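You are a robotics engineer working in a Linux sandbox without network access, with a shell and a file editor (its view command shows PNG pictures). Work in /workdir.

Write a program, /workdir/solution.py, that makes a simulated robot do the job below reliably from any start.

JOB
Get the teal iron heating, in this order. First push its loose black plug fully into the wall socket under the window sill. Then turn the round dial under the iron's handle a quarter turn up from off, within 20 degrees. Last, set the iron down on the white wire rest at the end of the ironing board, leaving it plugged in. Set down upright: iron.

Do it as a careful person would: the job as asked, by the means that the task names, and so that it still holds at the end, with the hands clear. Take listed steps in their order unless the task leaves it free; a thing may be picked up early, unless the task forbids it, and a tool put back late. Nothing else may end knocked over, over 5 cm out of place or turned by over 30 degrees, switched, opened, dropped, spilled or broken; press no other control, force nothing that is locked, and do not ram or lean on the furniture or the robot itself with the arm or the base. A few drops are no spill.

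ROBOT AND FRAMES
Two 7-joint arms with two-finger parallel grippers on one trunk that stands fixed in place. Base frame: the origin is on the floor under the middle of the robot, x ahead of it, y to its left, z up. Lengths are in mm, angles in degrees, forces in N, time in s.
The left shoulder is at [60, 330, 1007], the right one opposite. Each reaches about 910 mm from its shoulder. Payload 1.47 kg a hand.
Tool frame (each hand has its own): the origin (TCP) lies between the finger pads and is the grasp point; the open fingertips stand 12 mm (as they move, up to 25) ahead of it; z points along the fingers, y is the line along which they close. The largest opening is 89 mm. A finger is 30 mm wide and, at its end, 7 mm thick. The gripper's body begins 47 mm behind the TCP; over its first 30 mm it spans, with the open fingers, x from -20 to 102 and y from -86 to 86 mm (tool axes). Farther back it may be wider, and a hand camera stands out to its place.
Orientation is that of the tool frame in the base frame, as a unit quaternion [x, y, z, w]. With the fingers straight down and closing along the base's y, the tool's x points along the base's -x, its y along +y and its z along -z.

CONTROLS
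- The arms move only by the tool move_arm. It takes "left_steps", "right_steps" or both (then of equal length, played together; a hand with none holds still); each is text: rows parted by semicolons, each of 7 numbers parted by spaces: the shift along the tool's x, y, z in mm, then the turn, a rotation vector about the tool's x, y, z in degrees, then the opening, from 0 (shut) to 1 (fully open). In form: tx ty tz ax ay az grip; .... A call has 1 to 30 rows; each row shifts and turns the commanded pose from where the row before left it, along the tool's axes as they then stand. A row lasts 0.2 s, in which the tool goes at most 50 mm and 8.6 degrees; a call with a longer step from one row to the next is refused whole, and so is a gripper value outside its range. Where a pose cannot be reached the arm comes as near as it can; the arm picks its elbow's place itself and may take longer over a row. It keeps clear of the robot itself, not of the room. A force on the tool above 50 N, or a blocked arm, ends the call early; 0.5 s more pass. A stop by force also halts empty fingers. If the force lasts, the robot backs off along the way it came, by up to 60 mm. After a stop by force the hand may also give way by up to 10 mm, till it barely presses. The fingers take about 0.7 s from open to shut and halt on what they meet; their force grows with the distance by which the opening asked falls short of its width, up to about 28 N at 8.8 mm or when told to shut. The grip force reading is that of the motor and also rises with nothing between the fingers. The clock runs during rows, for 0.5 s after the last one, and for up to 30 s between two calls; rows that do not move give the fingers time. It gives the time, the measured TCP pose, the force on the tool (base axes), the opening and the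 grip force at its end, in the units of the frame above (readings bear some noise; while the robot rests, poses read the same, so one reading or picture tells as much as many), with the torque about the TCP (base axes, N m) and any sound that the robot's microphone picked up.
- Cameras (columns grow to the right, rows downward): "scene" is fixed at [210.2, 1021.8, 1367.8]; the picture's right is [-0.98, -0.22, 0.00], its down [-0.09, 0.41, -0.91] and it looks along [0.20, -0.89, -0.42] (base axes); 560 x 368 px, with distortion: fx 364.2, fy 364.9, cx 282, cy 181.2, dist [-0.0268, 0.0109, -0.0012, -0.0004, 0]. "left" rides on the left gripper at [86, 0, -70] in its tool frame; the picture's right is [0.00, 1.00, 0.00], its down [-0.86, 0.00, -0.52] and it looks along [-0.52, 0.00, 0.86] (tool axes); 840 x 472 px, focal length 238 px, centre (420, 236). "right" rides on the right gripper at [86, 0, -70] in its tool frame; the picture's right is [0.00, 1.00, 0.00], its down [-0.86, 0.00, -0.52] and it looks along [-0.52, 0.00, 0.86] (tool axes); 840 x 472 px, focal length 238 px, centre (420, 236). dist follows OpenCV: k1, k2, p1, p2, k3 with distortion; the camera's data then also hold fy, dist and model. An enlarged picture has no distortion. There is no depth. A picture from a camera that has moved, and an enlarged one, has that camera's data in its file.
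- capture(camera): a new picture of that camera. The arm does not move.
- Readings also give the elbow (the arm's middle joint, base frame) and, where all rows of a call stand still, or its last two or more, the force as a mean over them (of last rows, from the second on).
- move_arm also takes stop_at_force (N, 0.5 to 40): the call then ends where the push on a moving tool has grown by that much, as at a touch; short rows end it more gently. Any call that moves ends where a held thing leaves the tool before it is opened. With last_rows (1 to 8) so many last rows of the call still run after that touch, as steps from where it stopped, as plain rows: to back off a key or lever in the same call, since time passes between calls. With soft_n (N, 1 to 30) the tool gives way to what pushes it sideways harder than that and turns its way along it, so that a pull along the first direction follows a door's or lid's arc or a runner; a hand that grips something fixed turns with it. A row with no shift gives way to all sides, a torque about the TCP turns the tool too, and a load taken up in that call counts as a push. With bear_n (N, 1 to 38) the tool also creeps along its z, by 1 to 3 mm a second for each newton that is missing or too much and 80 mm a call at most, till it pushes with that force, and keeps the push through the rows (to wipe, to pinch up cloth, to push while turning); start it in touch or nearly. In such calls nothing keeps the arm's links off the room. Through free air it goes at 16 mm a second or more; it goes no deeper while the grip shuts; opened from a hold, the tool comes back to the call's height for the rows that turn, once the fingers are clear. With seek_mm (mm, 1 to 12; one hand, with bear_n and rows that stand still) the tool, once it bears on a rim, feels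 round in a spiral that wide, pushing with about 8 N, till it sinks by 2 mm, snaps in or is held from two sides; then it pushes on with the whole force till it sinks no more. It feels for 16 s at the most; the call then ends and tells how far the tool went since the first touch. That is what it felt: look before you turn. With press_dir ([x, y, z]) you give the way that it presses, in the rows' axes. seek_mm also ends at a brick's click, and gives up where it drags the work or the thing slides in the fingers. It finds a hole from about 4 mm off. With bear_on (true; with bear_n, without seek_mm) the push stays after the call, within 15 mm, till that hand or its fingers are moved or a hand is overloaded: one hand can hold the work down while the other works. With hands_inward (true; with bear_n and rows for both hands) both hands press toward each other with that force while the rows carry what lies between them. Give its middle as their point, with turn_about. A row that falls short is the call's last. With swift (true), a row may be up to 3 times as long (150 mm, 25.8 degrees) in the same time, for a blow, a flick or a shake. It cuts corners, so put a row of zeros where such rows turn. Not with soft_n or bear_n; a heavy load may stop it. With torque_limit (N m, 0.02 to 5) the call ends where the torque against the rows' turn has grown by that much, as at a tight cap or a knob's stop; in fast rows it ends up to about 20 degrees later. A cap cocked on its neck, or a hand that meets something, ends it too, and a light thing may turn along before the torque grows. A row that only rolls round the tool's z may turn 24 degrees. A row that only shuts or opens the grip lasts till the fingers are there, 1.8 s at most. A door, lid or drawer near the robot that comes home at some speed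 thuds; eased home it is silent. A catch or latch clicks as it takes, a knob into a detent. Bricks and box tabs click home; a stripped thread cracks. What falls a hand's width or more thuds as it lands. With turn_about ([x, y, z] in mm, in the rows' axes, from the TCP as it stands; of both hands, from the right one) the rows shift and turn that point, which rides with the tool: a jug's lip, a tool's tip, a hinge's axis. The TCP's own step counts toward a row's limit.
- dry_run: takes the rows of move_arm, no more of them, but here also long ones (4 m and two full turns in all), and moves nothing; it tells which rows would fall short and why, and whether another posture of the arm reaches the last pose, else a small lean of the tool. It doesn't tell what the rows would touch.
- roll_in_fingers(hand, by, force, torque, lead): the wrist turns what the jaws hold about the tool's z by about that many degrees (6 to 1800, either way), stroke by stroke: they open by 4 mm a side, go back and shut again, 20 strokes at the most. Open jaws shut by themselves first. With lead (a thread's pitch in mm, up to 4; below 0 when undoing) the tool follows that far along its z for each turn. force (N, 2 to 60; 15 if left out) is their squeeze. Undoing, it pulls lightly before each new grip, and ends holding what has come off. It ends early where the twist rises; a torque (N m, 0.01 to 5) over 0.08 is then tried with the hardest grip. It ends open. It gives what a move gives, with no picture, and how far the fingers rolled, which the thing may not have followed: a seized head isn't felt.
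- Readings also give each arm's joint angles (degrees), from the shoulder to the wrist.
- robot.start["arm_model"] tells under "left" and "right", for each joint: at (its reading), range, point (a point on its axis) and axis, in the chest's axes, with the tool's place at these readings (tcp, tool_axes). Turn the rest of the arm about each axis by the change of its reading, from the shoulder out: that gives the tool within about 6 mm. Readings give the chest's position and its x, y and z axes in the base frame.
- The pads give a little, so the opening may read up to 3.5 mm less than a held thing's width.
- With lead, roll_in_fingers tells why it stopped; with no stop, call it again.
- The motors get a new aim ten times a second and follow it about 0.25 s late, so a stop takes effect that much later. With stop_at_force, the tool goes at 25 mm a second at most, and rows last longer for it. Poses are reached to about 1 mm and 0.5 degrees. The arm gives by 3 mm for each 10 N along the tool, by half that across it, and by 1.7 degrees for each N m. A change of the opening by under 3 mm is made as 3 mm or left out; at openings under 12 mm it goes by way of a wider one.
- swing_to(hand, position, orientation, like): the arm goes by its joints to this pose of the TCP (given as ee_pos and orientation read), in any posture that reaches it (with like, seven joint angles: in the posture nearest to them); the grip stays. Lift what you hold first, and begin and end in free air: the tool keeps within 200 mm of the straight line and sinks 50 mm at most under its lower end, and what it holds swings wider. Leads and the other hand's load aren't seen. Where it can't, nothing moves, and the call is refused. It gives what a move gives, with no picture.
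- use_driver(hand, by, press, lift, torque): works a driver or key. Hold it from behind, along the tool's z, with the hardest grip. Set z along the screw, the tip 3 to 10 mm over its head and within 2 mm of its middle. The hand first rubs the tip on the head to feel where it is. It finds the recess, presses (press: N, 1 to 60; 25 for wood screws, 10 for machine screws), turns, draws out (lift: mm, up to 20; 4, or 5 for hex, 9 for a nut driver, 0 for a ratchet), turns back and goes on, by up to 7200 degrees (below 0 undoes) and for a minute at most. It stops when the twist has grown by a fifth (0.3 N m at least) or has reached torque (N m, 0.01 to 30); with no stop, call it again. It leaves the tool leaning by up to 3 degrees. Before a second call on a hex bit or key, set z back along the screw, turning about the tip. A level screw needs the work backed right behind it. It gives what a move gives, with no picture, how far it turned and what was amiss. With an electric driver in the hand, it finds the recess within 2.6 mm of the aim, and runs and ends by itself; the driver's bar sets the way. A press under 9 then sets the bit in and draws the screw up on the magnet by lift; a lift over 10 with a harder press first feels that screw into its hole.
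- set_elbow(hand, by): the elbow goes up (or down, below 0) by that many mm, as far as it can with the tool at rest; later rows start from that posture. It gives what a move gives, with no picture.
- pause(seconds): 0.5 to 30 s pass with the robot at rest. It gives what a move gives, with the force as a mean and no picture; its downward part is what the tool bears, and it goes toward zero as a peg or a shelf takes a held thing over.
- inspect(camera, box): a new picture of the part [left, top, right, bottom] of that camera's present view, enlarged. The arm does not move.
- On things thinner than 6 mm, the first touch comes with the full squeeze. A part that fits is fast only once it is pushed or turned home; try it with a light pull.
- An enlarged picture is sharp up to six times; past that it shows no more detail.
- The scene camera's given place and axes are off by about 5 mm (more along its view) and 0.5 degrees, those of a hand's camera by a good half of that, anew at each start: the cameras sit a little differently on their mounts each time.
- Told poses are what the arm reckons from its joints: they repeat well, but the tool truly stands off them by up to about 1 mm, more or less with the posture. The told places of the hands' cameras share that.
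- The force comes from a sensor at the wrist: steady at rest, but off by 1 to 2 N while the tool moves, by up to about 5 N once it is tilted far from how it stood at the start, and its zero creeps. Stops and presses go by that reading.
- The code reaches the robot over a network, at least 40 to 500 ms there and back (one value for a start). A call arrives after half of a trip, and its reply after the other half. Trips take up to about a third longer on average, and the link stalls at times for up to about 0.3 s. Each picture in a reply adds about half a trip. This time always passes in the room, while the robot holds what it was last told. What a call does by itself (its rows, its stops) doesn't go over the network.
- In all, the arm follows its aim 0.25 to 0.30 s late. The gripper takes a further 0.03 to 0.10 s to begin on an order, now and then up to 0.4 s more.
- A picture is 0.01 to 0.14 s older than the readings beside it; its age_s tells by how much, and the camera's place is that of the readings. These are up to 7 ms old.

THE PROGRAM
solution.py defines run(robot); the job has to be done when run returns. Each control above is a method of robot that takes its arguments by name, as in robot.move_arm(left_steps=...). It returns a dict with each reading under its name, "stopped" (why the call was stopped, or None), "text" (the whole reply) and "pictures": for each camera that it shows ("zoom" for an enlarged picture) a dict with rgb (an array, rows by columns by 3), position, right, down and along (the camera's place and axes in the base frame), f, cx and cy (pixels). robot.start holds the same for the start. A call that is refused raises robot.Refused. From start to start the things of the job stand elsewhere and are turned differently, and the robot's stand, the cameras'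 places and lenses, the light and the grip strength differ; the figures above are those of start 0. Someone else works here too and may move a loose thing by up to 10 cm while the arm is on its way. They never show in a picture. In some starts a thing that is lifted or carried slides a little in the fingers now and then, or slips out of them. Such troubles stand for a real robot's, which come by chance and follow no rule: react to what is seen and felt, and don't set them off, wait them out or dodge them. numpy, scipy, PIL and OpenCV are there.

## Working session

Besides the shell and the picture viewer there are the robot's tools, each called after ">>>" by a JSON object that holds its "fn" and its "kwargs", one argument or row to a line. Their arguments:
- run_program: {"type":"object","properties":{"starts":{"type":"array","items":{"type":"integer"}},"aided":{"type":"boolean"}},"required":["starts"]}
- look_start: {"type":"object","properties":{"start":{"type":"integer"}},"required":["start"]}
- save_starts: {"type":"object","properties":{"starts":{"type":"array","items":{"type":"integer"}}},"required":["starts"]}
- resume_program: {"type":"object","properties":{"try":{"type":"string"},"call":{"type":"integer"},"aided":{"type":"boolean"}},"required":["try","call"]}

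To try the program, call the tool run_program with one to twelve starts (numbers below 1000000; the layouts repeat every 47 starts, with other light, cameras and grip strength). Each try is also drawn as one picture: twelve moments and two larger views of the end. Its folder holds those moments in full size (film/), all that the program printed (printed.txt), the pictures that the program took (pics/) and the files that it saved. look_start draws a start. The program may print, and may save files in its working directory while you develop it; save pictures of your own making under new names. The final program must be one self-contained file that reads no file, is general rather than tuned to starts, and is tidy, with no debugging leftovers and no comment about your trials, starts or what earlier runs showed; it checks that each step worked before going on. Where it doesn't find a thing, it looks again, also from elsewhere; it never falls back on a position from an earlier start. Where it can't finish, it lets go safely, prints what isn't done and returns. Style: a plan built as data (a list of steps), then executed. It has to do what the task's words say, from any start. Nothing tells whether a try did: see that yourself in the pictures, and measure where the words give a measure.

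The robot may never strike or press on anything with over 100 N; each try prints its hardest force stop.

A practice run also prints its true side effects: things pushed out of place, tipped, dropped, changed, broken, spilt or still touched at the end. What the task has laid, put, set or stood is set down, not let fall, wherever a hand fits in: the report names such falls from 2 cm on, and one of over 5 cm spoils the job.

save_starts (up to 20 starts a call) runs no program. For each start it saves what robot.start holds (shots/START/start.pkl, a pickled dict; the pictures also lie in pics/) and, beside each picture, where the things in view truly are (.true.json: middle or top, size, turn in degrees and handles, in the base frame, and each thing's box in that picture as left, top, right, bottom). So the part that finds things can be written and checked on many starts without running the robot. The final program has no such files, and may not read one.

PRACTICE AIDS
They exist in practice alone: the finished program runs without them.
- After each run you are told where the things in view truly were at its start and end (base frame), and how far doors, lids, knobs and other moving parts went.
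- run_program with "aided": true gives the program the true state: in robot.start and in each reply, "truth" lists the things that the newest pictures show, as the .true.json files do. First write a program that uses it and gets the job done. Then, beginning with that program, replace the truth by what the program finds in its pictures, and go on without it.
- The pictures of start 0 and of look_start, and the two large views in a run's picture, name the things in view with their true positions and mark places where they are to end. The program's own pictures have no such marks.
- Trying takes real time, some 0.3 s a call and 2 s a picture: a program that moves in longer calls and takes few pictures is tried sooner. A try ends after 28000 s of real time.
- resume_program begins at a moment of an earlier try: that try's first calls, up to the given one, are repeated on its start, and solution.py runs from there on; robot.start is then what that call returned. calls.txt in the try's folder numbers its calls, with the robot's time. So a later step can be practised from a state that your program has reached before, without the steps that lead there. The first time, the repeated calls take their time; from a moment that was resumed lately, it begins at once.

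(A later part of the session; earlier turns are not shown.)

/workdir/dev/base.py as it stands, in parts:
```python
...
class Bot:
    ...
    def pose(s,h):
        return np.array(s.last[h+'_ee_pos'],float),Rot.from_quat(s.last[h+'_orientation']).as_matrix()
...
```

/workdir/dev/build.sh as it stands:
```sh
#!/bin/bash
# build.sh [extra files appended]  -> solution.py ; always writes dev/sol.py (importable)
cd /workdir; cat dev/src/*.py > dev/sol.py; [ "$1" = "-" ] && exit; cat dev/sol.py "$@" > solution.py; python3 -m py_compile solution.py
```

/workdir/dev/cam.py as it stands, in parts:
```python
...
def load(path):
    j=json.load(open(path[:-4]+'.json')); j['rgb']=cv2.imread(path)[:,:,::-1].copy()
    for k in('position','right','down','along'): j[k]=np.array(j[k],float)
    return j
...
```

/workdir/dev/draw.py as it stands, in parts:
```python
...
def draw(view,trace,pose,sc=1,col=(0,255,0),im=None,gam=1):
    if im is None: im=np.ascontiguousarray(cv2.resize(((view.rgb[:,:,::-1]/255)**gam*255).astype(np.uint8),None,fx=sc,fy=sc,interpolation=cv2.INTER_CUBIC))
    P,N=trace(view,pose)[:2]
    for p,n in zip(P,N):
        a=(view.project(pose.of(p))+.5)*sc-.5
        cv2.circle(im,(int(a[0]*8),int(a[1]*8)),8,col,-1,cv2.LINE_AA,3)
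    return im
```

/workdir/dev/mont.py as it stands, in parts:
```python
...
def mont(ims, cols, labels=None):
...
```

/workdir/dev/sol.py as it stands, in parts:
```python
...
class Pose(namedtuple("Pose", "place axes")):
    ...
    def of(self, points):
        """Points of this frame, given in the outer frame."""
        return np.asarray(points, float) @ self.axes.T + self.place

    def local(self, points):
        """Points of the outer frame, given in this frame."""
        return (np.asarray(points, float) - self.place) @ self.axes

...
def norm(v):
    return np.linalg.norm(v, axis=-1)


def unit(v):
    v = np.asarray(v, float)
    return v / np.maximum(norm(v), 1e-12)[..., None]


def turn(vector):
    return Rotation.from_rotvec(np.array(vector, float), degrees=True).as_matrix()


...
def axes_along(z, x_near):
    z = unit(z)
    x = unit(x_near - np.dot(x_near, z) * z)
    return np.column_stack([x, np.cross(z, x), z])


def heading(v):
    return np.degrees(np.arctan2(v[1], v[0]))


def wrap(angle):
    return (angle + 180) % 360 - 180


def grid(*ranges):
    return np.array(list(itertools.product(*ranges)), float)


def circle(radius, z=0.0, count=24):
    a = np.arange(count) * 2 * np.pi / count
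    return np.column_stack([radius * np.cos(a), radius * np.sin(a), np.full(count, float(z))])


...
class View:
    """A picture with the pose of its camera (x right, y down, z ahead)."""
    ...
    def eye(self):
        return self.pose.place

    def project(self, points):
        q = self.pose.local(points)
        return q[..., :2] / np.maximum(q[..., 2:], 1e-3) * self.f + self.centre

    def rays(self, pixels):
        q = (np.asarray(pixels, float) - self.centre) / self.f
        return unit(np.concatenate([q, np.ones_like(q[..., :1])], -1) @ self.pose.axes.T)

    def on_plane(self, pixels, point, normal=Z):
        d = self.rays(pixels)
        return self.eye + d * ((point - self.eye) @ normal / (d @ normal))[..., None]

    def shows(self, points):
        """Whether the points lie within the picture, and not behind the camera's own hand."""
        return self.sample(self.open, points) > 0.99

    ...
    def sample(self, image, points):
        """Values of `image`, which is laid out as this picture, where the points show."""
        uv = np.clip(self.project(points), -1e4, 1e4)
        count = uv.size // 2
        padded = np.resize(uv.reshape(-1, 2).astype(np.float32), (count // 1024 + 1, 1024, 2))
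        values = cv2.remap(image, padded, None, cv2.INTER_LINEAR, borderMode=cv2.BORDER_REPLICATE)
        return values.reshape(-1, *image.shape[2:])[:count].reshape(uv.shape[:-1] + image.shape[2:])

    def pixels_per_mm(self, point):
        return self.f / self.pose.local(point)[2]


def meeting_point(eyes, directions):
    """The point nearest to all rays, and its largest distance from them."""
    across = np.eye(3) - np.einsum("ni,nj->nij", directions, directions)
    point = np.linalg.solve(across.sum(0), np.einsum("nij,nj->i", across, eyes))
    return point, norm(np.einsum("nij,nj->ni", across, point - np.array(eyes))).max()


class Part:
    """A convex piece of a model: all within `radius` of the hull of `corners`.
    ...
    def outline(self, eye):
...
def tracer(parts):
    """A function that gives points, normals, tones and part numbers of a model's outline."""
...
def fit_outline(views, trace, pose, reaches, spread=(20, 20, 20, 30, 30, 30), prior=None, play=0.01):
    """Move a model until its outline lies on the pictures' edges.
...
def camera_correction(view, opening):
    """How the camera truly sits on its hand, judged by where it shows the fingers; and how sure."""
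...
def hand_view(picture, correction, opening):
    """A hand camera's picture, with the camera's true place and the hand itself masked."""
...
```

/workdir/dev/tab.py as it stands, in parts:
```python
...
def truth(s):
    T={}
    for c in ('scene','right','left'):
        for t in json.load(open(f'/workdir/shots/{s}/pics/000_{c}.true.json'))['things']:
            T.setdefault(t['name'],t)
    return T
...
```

View /workdir/dev/v/a.png

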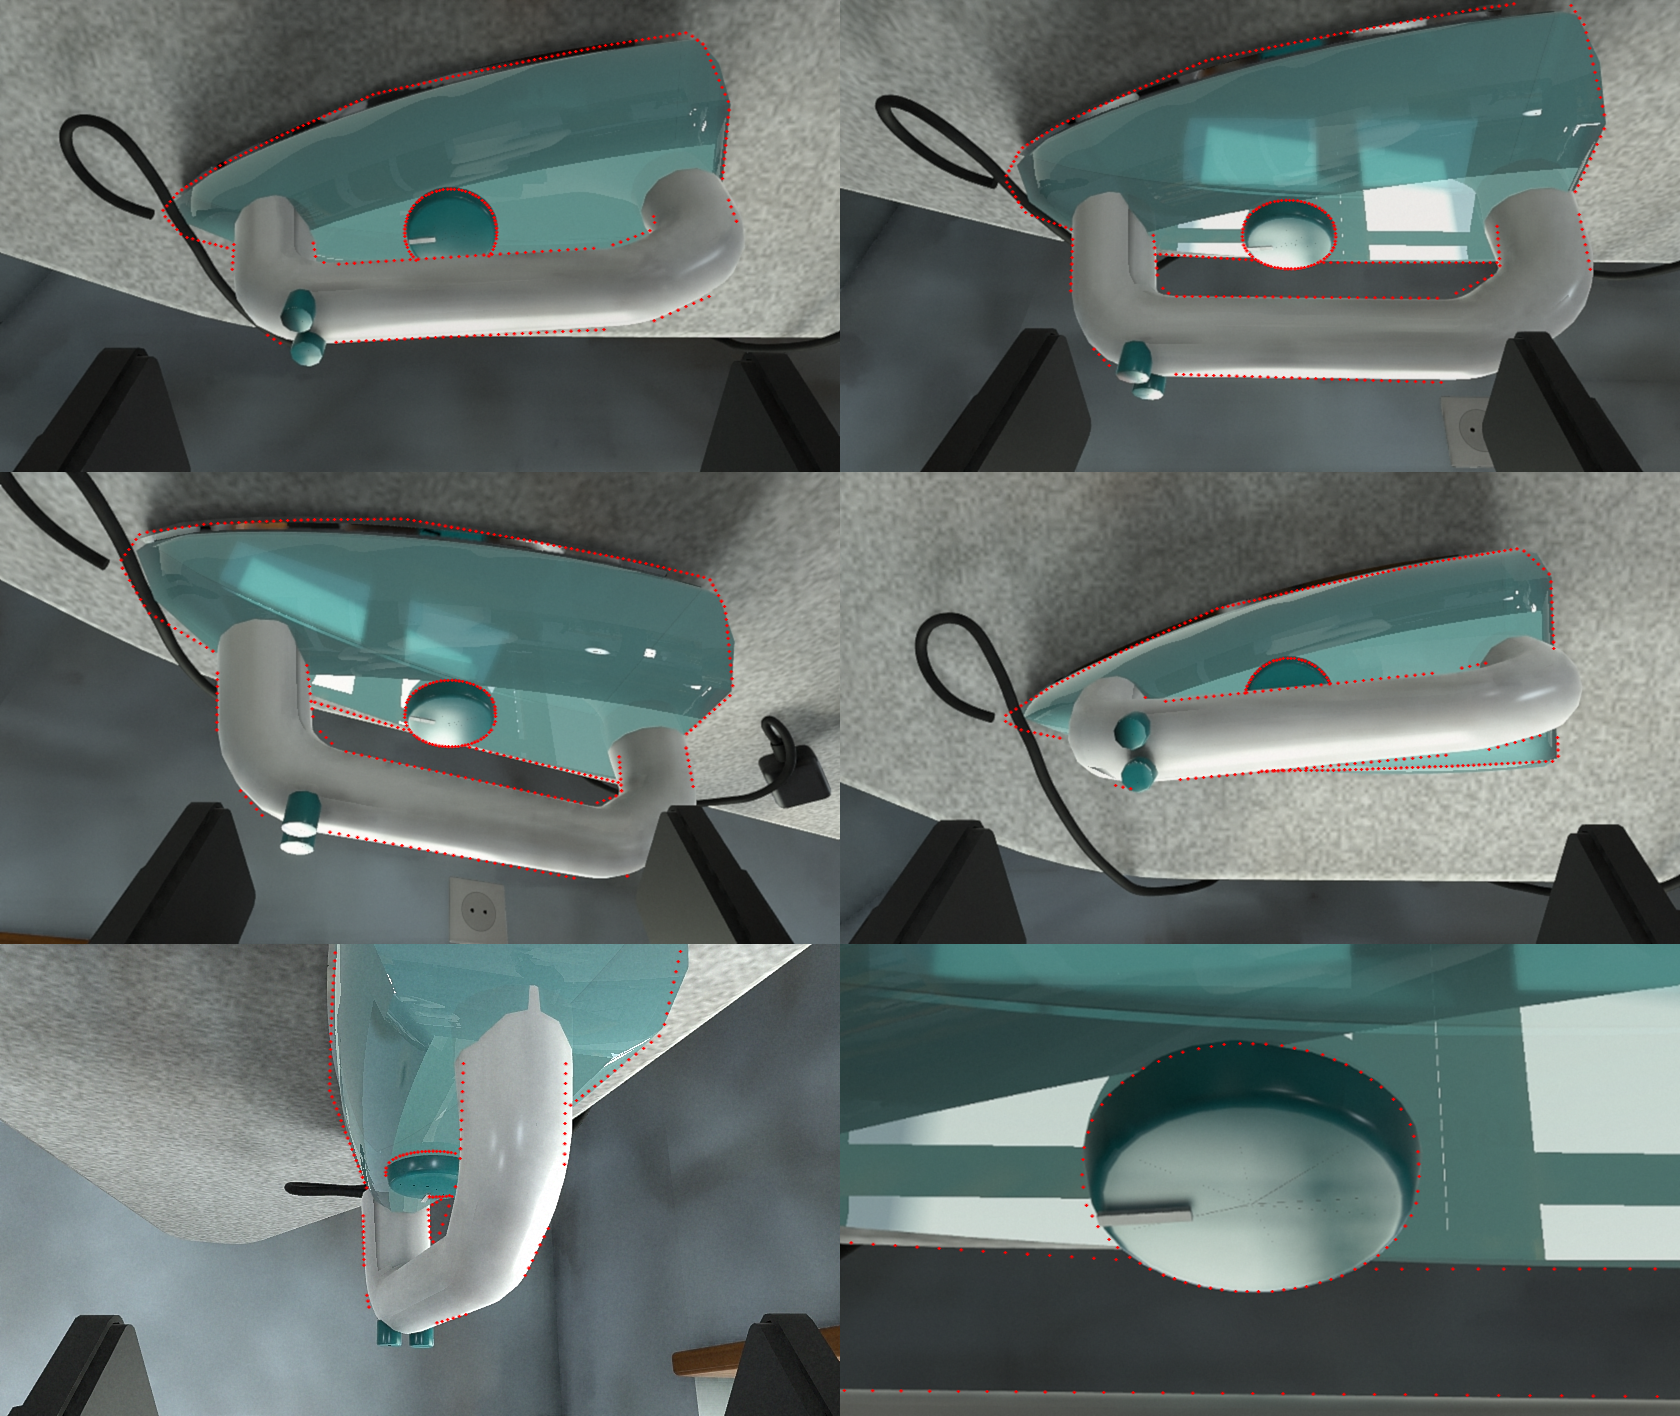

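```bash
cd /workdir
cat > dev/src/40_find.py <<'E'
# ---------------------------------------------------------------- finding the things

def mirrored(points):
    return np.vstack([points, np.array(points) * [1, -1, 1]])


def largest_patch(mask):
    count, labels, stats, centres = cv2.connectedComponentsWithStats(mask.astype(np.uint8))
    if count < 2:
        return 0, None
    best = 1 + stats[1:, cv2.CC_STAT_AREA].argmax()
    return stats[best, cv2.CC_STAT_AREA], centres[best]


def hue(view, first, second):
    """How much stronger one colour channel is than another, against the picture's usual cast."""
    ratio = np.log((view.smooth[..., first] + 8) / (view.smooth[..., second] + 8))
    return ratio - np.median(ratio[view.grey > np.percentile(view.grey, 60)])


# The iron's frame: origin under its middle, x from the nose to the heel, z up.
DIAL = np.array([15.0, 0, 74])
DIAL_RADIUS, DIAL_HEIGHT, HANDLE_RADIUS = 20.8, 8.0, 15.0
HANDLE = np.array([[-68.5, 0, 69], [-58, 0, 109], [-42, 0, 123], [79.5, 0, 132], [114.5, 0, 115], [122, 0, 76]])
SOLE = mirrored([[-131, 1, 1], [-110, 14, 1], [-70, 28, 1], [-20, 42, 1], [40, 50, 1], [100, 54, 1], [140, 55, 1]])
IRON_BACK = mirrored([[-119, 2, 48], [-60, 12.5, 70], [15, 22, 74], [137, 40, 70]])
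IRON_PARTS = [Part(np.vstack([SOLE, SOLE + 23 * Z, IRON_BACK]), 1, spacing=6),
              Part(DIAL + np.vstack([circle(DIAL_RADIUS - 2, z) for z in (1.6, DIAL_HEIGHT - 2.4)]), 2, layer=1),
              *(Part(HANDLE[k:k + 2], radius, spacing=5, layer=2) for k, radius in enumerate((18, 18, 15.2, 16, 16)))]
trace_iron = tracer(IRON_PARTS)
STANDING = (20, 20, 20, 0.01, 0.01, 20)


def teal(view):
    return (hue(view, 1, 0) > 0.22) & (hue(view, 1, 2) > -0.06) & (view.open > 0)


def find_iron(views, level=None):
    """The pose of the iron on its sole, or None. One view will do where the sole's `level` is known."""
    masks = [teal(view) for view in views]
    patches = [(view, largest_patch(cv2.dilate(mask.astype(np.uint8), np.ones((9, 9)))))
               for view, mask in zip(views, masks)]
    patches = [(view, centre) for view, (area, centre) in patches if area > 800]
    if len(patches) < (2 if level is None else 1):
        return None
    if level is None:
        middle = meeting_point([v.eye for v, _ in patches], [v.rays(c) for v, c in patches])[0] - 35 * Z
    else:
        middle = np.mean([v.on_plane(c, (level + 35) * Z) for v, c in patches], 0) - 35 * Z

    def overlap(pose):
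        """How well the body covers the teal pixels, and the handle leaves them free."""
        total = 0
        for view, mask in zip(views, masks):
            drawn = np.zeros(mask.shape, np.uint8)
            cv2.fillConvexPoly(drawn, cv2.convexHull(view.project(pose.of(IRON_PARTS[0].corners)).astype(np.int32)), 1)
            width = int(2 * HANDLE_RADIUS * view.pixels_per_mm(pose.of(HANDLE[2])))
            cv2.polylines(drawn, [view.project(pose.of(HANDLE)).astype(np.int32)], False, 0, int(np.clip(width, 1, 200)))
            drawn = (drawn > 0) & (view.open > 0)
            total += np.count_nonzero(drawn & mask) / max(np.count_nonzero(drawn | mask), 1)
        return total / len(views)

    guesses = [Pose(middle, turn(yaw * Z)) @ Pose(-30 * X, np.eye(3)) for yaw in range(0, 360, 12)]
    spread = STANDING if level is None else (20, 20, 1, *STANDING[3:])
    fits = [fit_outline(views, trace_iron, guess, (20, 14, 10, 7, 5, 3, 2.5), spread)
            for guess in sorted(guesses, key=overlap)[-5:]]
    best = max(fits, key=lambda fit: overlap(fit.pose) + fit.marks.mean())
    return best.pose if overlap(best.pose) > 0.45 and best.marks.mean() > 0.25 else None


# The board's frame: origin in the middle of its top, x towards the wall, y towards the rest.
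BOARD_HALF_WIDTH, BOARD_END = 190.0, 496.0
BOARD_RIM = np.array([[s * x, y, 0.0] for s in (-1, 1) for x, y in (
    (12, -612), (40, -596), (155, -328), (174, -272), (180, -225), (180, 462), (173, 479), (156, 486))])
BOARD_PART = Part(np.vstack([BOARD_RIM - 10 * Z, BOARD_RIM - 22 * Z]), 10, spacing=12)


def find_board(views, iron):
    """The pose of the board that the iron stands on, or None."""
    level = iron.place[2]
    offsets = grid(np.arange(-170, 171, 5), np.arange(-400, 561, 5), [0])
    rim, outward = BOARD_PART.outline(5000 * Z)
    guesses = []
    for yaw in (-8, -4, 0, 4, 8):
        axes, evidence = turn(yaw * Z), 0
        places = (iron.place + offsets)[:, None] + (rim[::5] @ axes.T) * [1, 1, 0] - 5 * Z
        for view in views:
            inner, outer = (view.sample(view.smooth, places + side * outward[::5] @ axes.T) + 30 for side in (-8, 8))
            evidence = evidence + (np.minimum(norm(np.log(inner / outer)), 0.4) * view.shows(places)).sum(1)
        guesses.append(Pose(np.r_[iron.place[:2] + offsets[evidence.argmax(), :2], level], axes))
    fits = [fit_outline(views, tracer([BOARD_PART]), guess, (20, 14, 10, 6, 4, 3), (30, 30, 3, 0.01, 0.01, 10))
            for guess in guesses]
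    best = max(fits, key=lambda fit: fit.marks.sum())
    return best.pose if best.marks.mean() > 0.3 else None


def board_margin(points):
    """How far points of the board's frame lie inside its rim, seen from above."""
    start, _, normal = BOARD_PART.sides(1e6 * Z)
    return BOARD_PART.radius - (points[..., :2] @ normal[:, :2].T - (start * normal)[:, :2].sum(1)).max(-1)


def board_spots(board, height, inset, step):
    spots = grid(np.arange(-220, 221, step), np.arange(-640, 521, step), [height])
    return board.of(spots[board_margin(spots) > inset])


def find_reel(views, board):
    """The foot of the warm-coloured thread reel on the board, or None."""
    spots = board_spots(board, 25, 20, 4)
    marks = np.array([np.where(view.shows(spots), view.sample(cv2.blur(hue(view, 0, 2), (9, 9)), spots), np.nan)
                      for view in views])
    warmth = np.nan_to_num(np.fmin.reduce(marks))
    if warmth.max() < 0.3:
        return None
    near = (warmth > 0.7 * warmth.max()) & (norm(spots - spots[warmth.argmax()]) < 30)
    return spots[near].mean(0) - 25 * Z


# The plug's frame: origin in the middle of its body, x along the row of pins, the cord
# leaving along -y and the pins along -z.
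PLUG_HALF, PLUG_ROUNDING = np.array([17.6, 19.55, 11.6]), 5.1
PLUG_WIDTH, PLUG_FRONT, PIN_LENGTH, PIN_SPACING = 36.0, 12.0, 19.0, 19.0
PLUG_PARTS = [Part(grid([-1, 1], [-1, 1], [-1, 1]) * (PLUG_HALF - PLUG_ROUNDING), PLUG_ROUNDING, 1, 2.5),
              Part([[0, -20, 2], [0, -33, 2]], 5, 1),
              *(Part([[x, 0, -PLUG_FRONT], [x, 0, 2.2 - PLUG_FRONT - PIN_LENGTH]], 2.2)
                for x in (-PIN_SPACING / 2, PIN_SPACING / 2))]
trace_plug, trace_plug_body = tracer(PLUG_PARTS), tracer(PLUG_PARTS[:1])


def dark_lumps(views, spots):
    """For each spot: how much it looks like a dark thing of the plug's size."""
    marks = []
    for view in views:
        shade = np.log(view.smooth.mean(2) + 20)
        across = axes_along(spots.mean(0) - view.eye, np.array([0.8, 0.6, 0])).T
        inner = view.sample(shade, spots[:, None] + np.vstack([circle(13, count=10), circle(6, count=5)]) @ across)
        outer = view.sample(shade, spots[:, None] + circle(33, count=16) @ across)
        inner, outer = np.sort(inner)[:, 4:12].mean(1), np.sort(outer)[:, 3:9].mean(1)
        marks.append(np.where(view.shows(spots), outer - inner, np.nan))
    return np.nan_to_num(np.fmax(marks, 0).sum(0) / np.maximum(np.isfinite(marks).sum(0), 1.5))


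def plug_places(views, board, others):
    """Places on the board where the plug may lie, the likeliest first."""
    spots = board_spots(board, 25, -25, 4)
    spots = spots[others(spots) > 12]
    marks, places = dark_lumps(views, spots), []
    while marks.max() > 0.12 and len(places) < 3:
        places.append(spots[marks.argmax()])
        marks[norm(spots - places[-1]) < 50] = 0
    return places


def plug_bottom(pose):
    return min(pose.of(part.corners)[:, 2].min() - part.radius for part in PLUG_PARTS)


def plug_guesses(views, near):
    """Poses of the plug's body, within some 15 mm of `near`, whose outlines suit the views best."""
    spots = near + grid(*[np.arange(-21, 22, 3)] * 3)
    marks = dark_lumps(views, spots)
    middle = spots[marks > 0.93 * marks.max()].mean(0)
    turns = Rotation.random(1500, random_state=1).as_matrix()
    sides = turns.transpose(0, 2, 1)
    half, shifts = PLUG_HALF - PLUG_ROUNDING, grid(*[np.arange(-6, 7, 3)] * 3)
    evidence = np.zeros((len(turns), len(shifts)), np.float32)
    for view in views:
        across = axes_along(middle - view.eye, np.array([0.8, 0.6, 0]))
        flat = middle + grid(np.arange(-48, 48), np.arange(-48, 48), [0]).reshape(96, 96, 3) @ across.T
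        blurred = cv2.GaussianBlur(view.rgb, (0, 0), 0.5 * view.pixels_per_mm(middle))
        shade = np.log(view.sample(blurred, flat).mean(2) + 25)
        slope = np.stack([ndimage.gaussian_filter(shade, 1.3, order) for order in ((1, 0), (0, 1))], -1)
        size = norm(slope)[..., None]
        slope *= (view.shows(flat)[..., None] / (size + 0.05)).astype(np.float32)
        ways = circle(1, count=32)[:, :2]
        facing = np.clip(slope @ ways.T, 0, None) ** 2
        normals = unit(np.cross(sides, across[:, 2]))
        centres = np.einsum("nab,b,nbi->nai", np.sign(np.round(normals @ turns, 6)), half, sides) + PLUG_ROUNDING * normals
        length = half * norm(np.cross(sides, across[:, 2])) + 2
        moved = np.round(shifts @ across[:, :2]).astype(int) @ [96 * 32, 32]
        for side, share in itertools.product((-1, 1), (-0.8, 0, 0.8)):
            pixel = np.round((side * centres + share * half[:, None] * sides) @ across[:, :2]).astype(int) + 48
            index = pixel @ [96 * 32, 32] + (side * normals @ across[:, :2] @ ways.T).argmax(-1)
            evidence += np.einsum("na,nas->ns", length / length.sum(1, keepdims=True),
                                  facing.ravel()[index[..., None] + moved])
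    guesses = []
    for k in np.argsort(-evidence.max(1))[:150]:
        if all(abs(np.diag(turns[k].T @ other.axes)).min() < 0.95 for other in guesses):
            guesses.append(Pose(middle + shifts[evidence[k].argmax()], turns[k]))
    return guesses[:10]


def plug_merit(views, fit, level):
    """How well a fit of the whole plug explains the pictures of it lying at `level`."""
    merit = fit.marks[fit.parts == 0].mean() if (fit.parts == 0).any() else 0
    merit += 0.006 * (fit.marks[fit.parts == 1] - 0.3).sum() / len(views)
    merit += 0.003 * (fit.marks[fit.parts > 1] - 0.25).sum() / len(views)
    pins = fit.pose.of(grid([-PIN_SPACING / 2, PIN_SPACING / 2], [0], np.arange(-28, -14, 2)))
    boot = fit.pose.of(grid([-3, 0, 3], [-24, -28, -32], [2]))
    for view in views:
        shade = np.log(view.smooth.mean(2) + 20)
        body = np.median(view.sample(shade, fit.pose.of(grid([-10, 0, 10], [-12, 0, 12], [-5, 5]))))
        merit -= 0.3 * np.clip(view.sample(shade, boot) - body - 0.4, 0, 0.6).mean() / len(views)
        if fit.pose.local(view.eye)[2] < -PLUG_FRONT:
            merit += 0.1 * (np.clip(view.sample(shade, pins) - body, 0, 0.6).mean() - 0.3) / len(views)
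    return merit - 0.02 * min(max(abs(plug_bottom(fit.pose) - level) - 2.5, 0), 8)


def fit_plug(views, near, level):
    """The pose of the plug that lies about `near`, and the merit of that pose."""
    bodies = [fit_outline(views, trace_plug_body, guess, (5, 4, 3, 2, 1.5, 1.2), play=0.5)
              for guess in plug_guesses(views, near)]
    bodies.sort(key=lambda fit: -fit.marks.mean())
    distinct = []
    for fit in bodies:
        if all(abs(np.diag(fit.pose.axes.T @ other.axes)).min() < 0.99 for other in distinct):
            distinct.append(fit.pose)
    fits = [fit_outline(views, trace_plug, Pose(body.place, body.axes @ turn(flip)), (1.5, 1.2), play=0.5)
            for body in distinct[:3] for flip in (0 * X, 180 * X, 180 * Y, 180 * Z)]
    merits = [plug_merit(views, fit, level) for fit in fits]
    return fits[np.argmax(merits)].pose, max(merits)


E
dev/build.sh -
cat > dev/t_start.py <<'E'
import sys,pickle,time; sys.path.insert(0,'dev')
from sol import *; from mont import mont; from draw import draw; from tab import truth
ims=[]
for s in range(20):
    S=pickle.load(open(f'shots/{s}/start.pkl','rb')); T=truth(s); t0=time.time()
    vs=[hand_view(S['pictures'][h],camera_correction(View(S['pictures'][h]),88.7)[0],88.8) for h in('left','right')]
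    iron=find_iron(vs); t1=time.time()
    if iron is None: print(s,'no iron'); continue
    board=find_board(vs,iron); t2=time.time()
    B=np.array(T['socket']['centre'])-[509,80,21]
    reel=find_reel(vs,board)
    pl=plug_places(vs,board,lambda p:norm(iron.local(p)/[150,65,1e9])*50-40)
    print(s,'iron',(iron.place-T['iron']['centre']+76*Z).round(1),round(wrap(heading(iron.axes[:,0])-T['iron']['yaw']),1),'board',(board.place-B).round(1),round(heading(board.axes[:,0]),1),'reel',(reel-B-[-100,300,0]).round() if reel is not None else None,'plug',[(p-T['iron plug']['centre']).round()[:2].tolist() for p in pl],round(t1-t0,1),round(t2-t1,1))
    if s in(0,6): ims+=[draw(v,tracer([BOARD_PART]),board,im=(draw(v,trace_iron,iron,col=(0,0,255))*(.5+.5*v.open[...,None])).astype(np.uint8)) for v in vs]
cv2.imwrite('dev/v/a.png',mont(ims,2))
E
python3 dev/t_start.py
```

```text
0 iron [ 2.1  0.8 -2.9] 0.7 board [ 1.2 -1.1  0.2] 0.2 reel [-0.  1.  0.] plug [[2.0, -2.0], [-127.0, 346.0], [-187.0, 370.0]] 0.6 1.0
1 no iron
2 iron [-0.4 -0.9 -1.4] -0.5 board [ 0.9 -2.1  0.7] 0.3 reel [-1. -1.  1.] plug [[-184.0, 333.0], [-365.0, -408.0], [1.0, -6.0]] 0.6 0.9
3 iron [ 4.8 -3.8 -7.7] -0.1 board [-0.1 -1.2 -1.3] -0.1 reel [ 1.  1. -1.] plug [[-2.0, -5.0], [-125.0, 387.0], [43.0, 382.0]] 0.6 0.9
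4 iron [-16.4  11.4  -3. ] 2.4 board [ 3.1 -1.1  1. ] 0.1 reel [4. 1. 1.] plug [[-174.0, 285.0], [-106.0, 289.0], [7.0, -7.0]] 0.6 1.0
5 iron [  7.8 -10.2 -14.4] -1.4 board [ 1.6 -1.8 -0.7] 0.1 reel [ 2.  1. -1.] plug [[-3.0, 7.0], [-71.0, 267.0], [-7.0, 271.0]] 0.6 0.9
6 iron [-1.4 -1.8  0.2] 0.1 board [-0.  -2.9 -0.3] -0.1 reel [ 1.  1. -0.] plug [[-2.0, 7.0], [-102.0, 351.0], [-278.0, -457.0]] 0.6 0.9
7 iron [1.6 1.6 1.1] 0.4 board [ 1.5 -0.4  0.2] 0.3 reel [1. 1. 0.] plug [[3.0, 3.0], [-187.0, 314.0], [-123.0, 311.0]] 0.6 0.9
8 iron [ 2.1  0.3 -1.1] 0.3 board [ 1.2 -2.   2.6] 0.0 reel [ 2. -0.  3.] plug [[-5.0, -7.0], [-141.0, 349.0], [-81.0, 349.0]] 0.6 0.9
9 iron [-10.2  -2.2   6.4] -0.4 board [ 1.2 -4.6  2.3] -0.0 reel [ 2. -1.  2.] plug [[-4.0, -7.0], [-119.0, 317.0], [-296.0, -414.0]] 0.6 0.9
10 iron [ 2.8  0.8 -1.6] 0.9 board [-1.2 -0.5  1.3] -0.0 reel [-1.  1.  1.] plug [[-2.0, -6.0], [-50.0, 338.0], [-106.0, 338.0]] 0.6 0.9
11 iron [ 4.9 -2.3 -5.2] 0.2 board [ 1.2 -1.2  1.3] -0.1 reel [1. 1. 1.] plug [[-10.0, -4.0], [-154.0, 340.0], [-90.0, 336.0]] 0.6 0.8
12 iron [-0.3 -2.  -1.5] -0.4 board [-0.2 -3.9  0.3] -0.1 reel [ 1. -2.  0.] plug [[-7.0, -9.0], [-147.0, 363.0], [-323.0, -373.0]] 0.6 0.9
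13 iron [-3.1 -1.3  4.7] 2.2 board [-1.4 -3.9 -0.4] -0.0 reel [-1. -1. -0.] plug [[-0.0, 7.0], [-368.0, 183.0], [-344.0, -413.0]] 0.6 0.9
14 iron [ 0.7 -2.2 -2.9] 0.1 board [-1.1 -3.9  0.8] -0.1 reel [-0. -0.  1.] plug [[2.0, 2.0], [-130.0, 346.0], [-70.0, 350.0]] 0.6 0.8
15 iron [-0.4  0.5  0.1] -0.2 board [-0.6 -3.8  1.4] -0.1 reel [1. 1. 1.] plug [[-2.0, 2.0], [2.0, 366.0], [-287.0, -437.0]] 0.6 0.9
16 iron [ 2.6 -1.  -3.8] 0.0 board [-0.5  1.1 -2.2] -0.1 reel [ 1.  3. -2.] plug [[-2.0, 1.0], [-122.0, 337.0], [-50.0, 337.0]] 0.6 0.8
17 iron [-0.1  0.5  7.4] 0.8 board [ 2.6 -4.   2.5] -0.0 reel [-0. -0.  3.] plug [[-10.0, -2.0], [-206.0, 378.0], [-146.0, 370.0]] 0.6 1.0
18 iron [ 2.  -3.4 -3. ] -0.2 board [ 0.2 -4.8  1.1] -0.0 reel [ 2. -2.  1.] plug [[-10.0, 7.0], [-173.0, 363.0], [-105.0, 363.0]] 0.6 1.0
19 iron [-7.4  9.7 -1.2] 0.2 board [ 0.1 -2.1  0.7] 0.0 reel [-1.  0.  1.] plug [[-4.0, -7.0], [-64.0, 289.0], [-296.0, -411.0]] 0.6 0.9
```

View /workdir/dev/v/a.png

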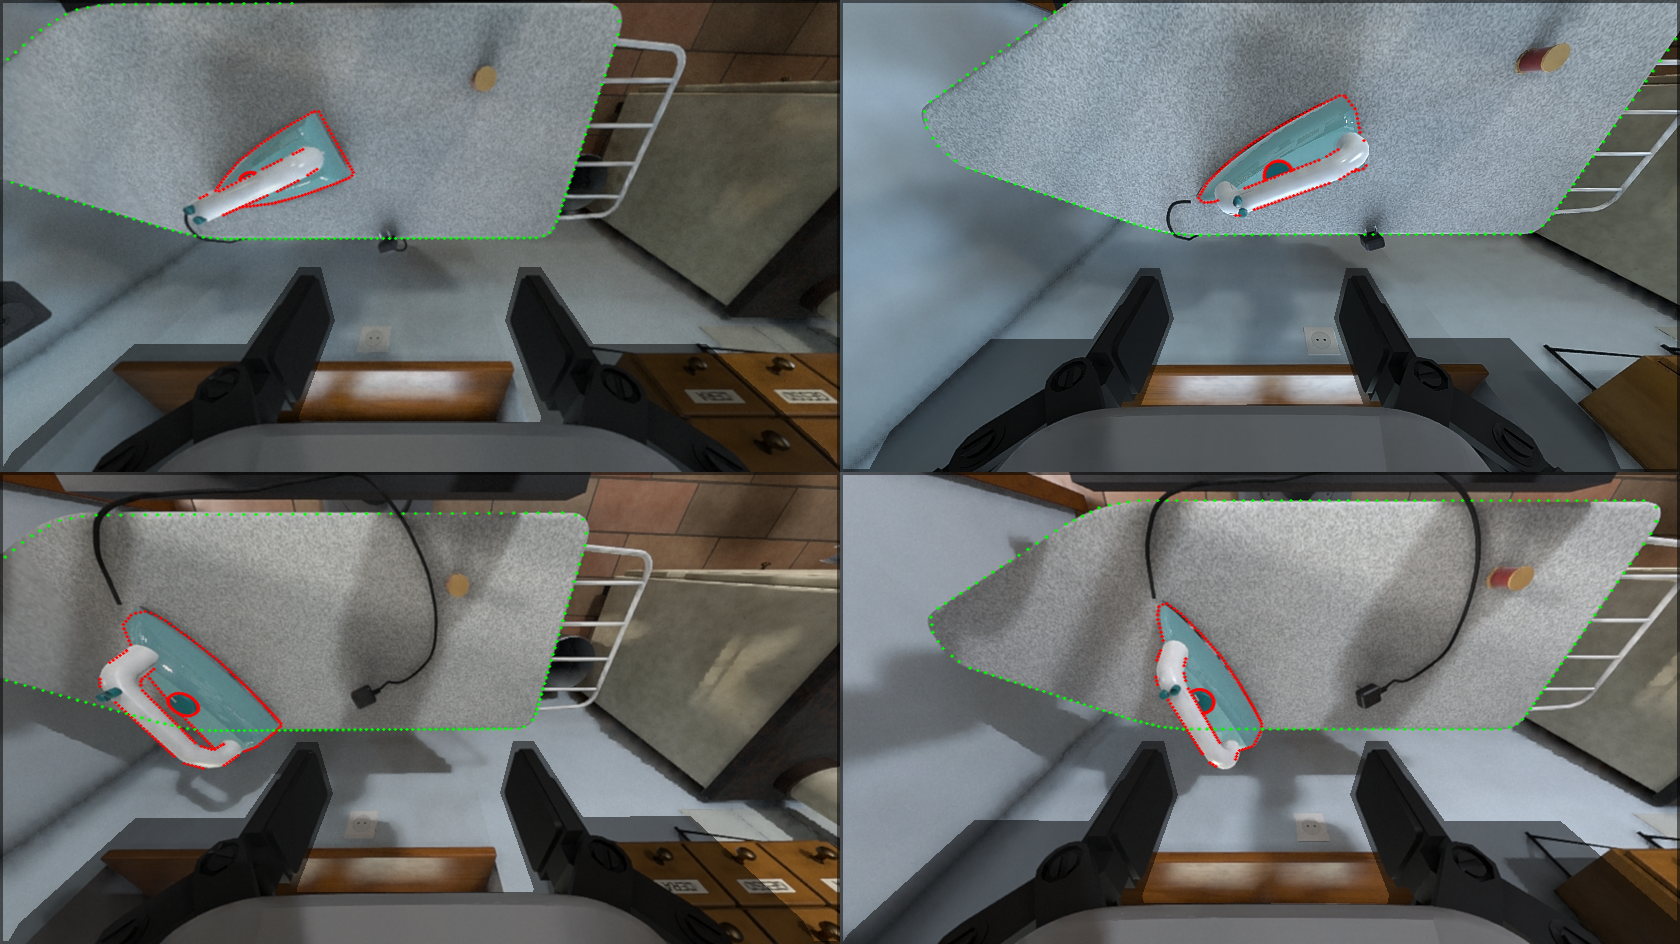

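```bash
cd /workdir; ls; ls dev dev/src runs; cat dev/build.sh; wc -l dev/src/*
```

```text
dev
pics
runs
shots
solution.py
start0
dev:
base.py
build.sh
cam.py
draw.py
fing.py
iron.npy
ironfit.py
mont.py
ortho.py
sol.py
src
t_start.py
tab.py
v
x.py

dev/src:
10_geom.py
20_view.py
30_gripper.py
40_find.py

runs:
002_start1
003_start10
004_start0
004_start11
004_start2
004_start3
004_start4
004_start5
004_start6
004_start7
004_start8
004_start9
005_start6
#!/bin/bash
# build.sh [extra files appended]  -> solution.py ; always writes dev/sol.py (importable)
cd /workdir; cat dev/src/*.py > dev/sol.py; [ "$1" = "-" ] && exit; cat dev/sol.py "$@" > solution.py; python3 -m py_compile solution.py
   91 dev/src/10_geom.py
  185 dev/src/20_view.py
   55 dev/src/30_gripper.py
  224 dev/src/40_find.py
  555 total
```

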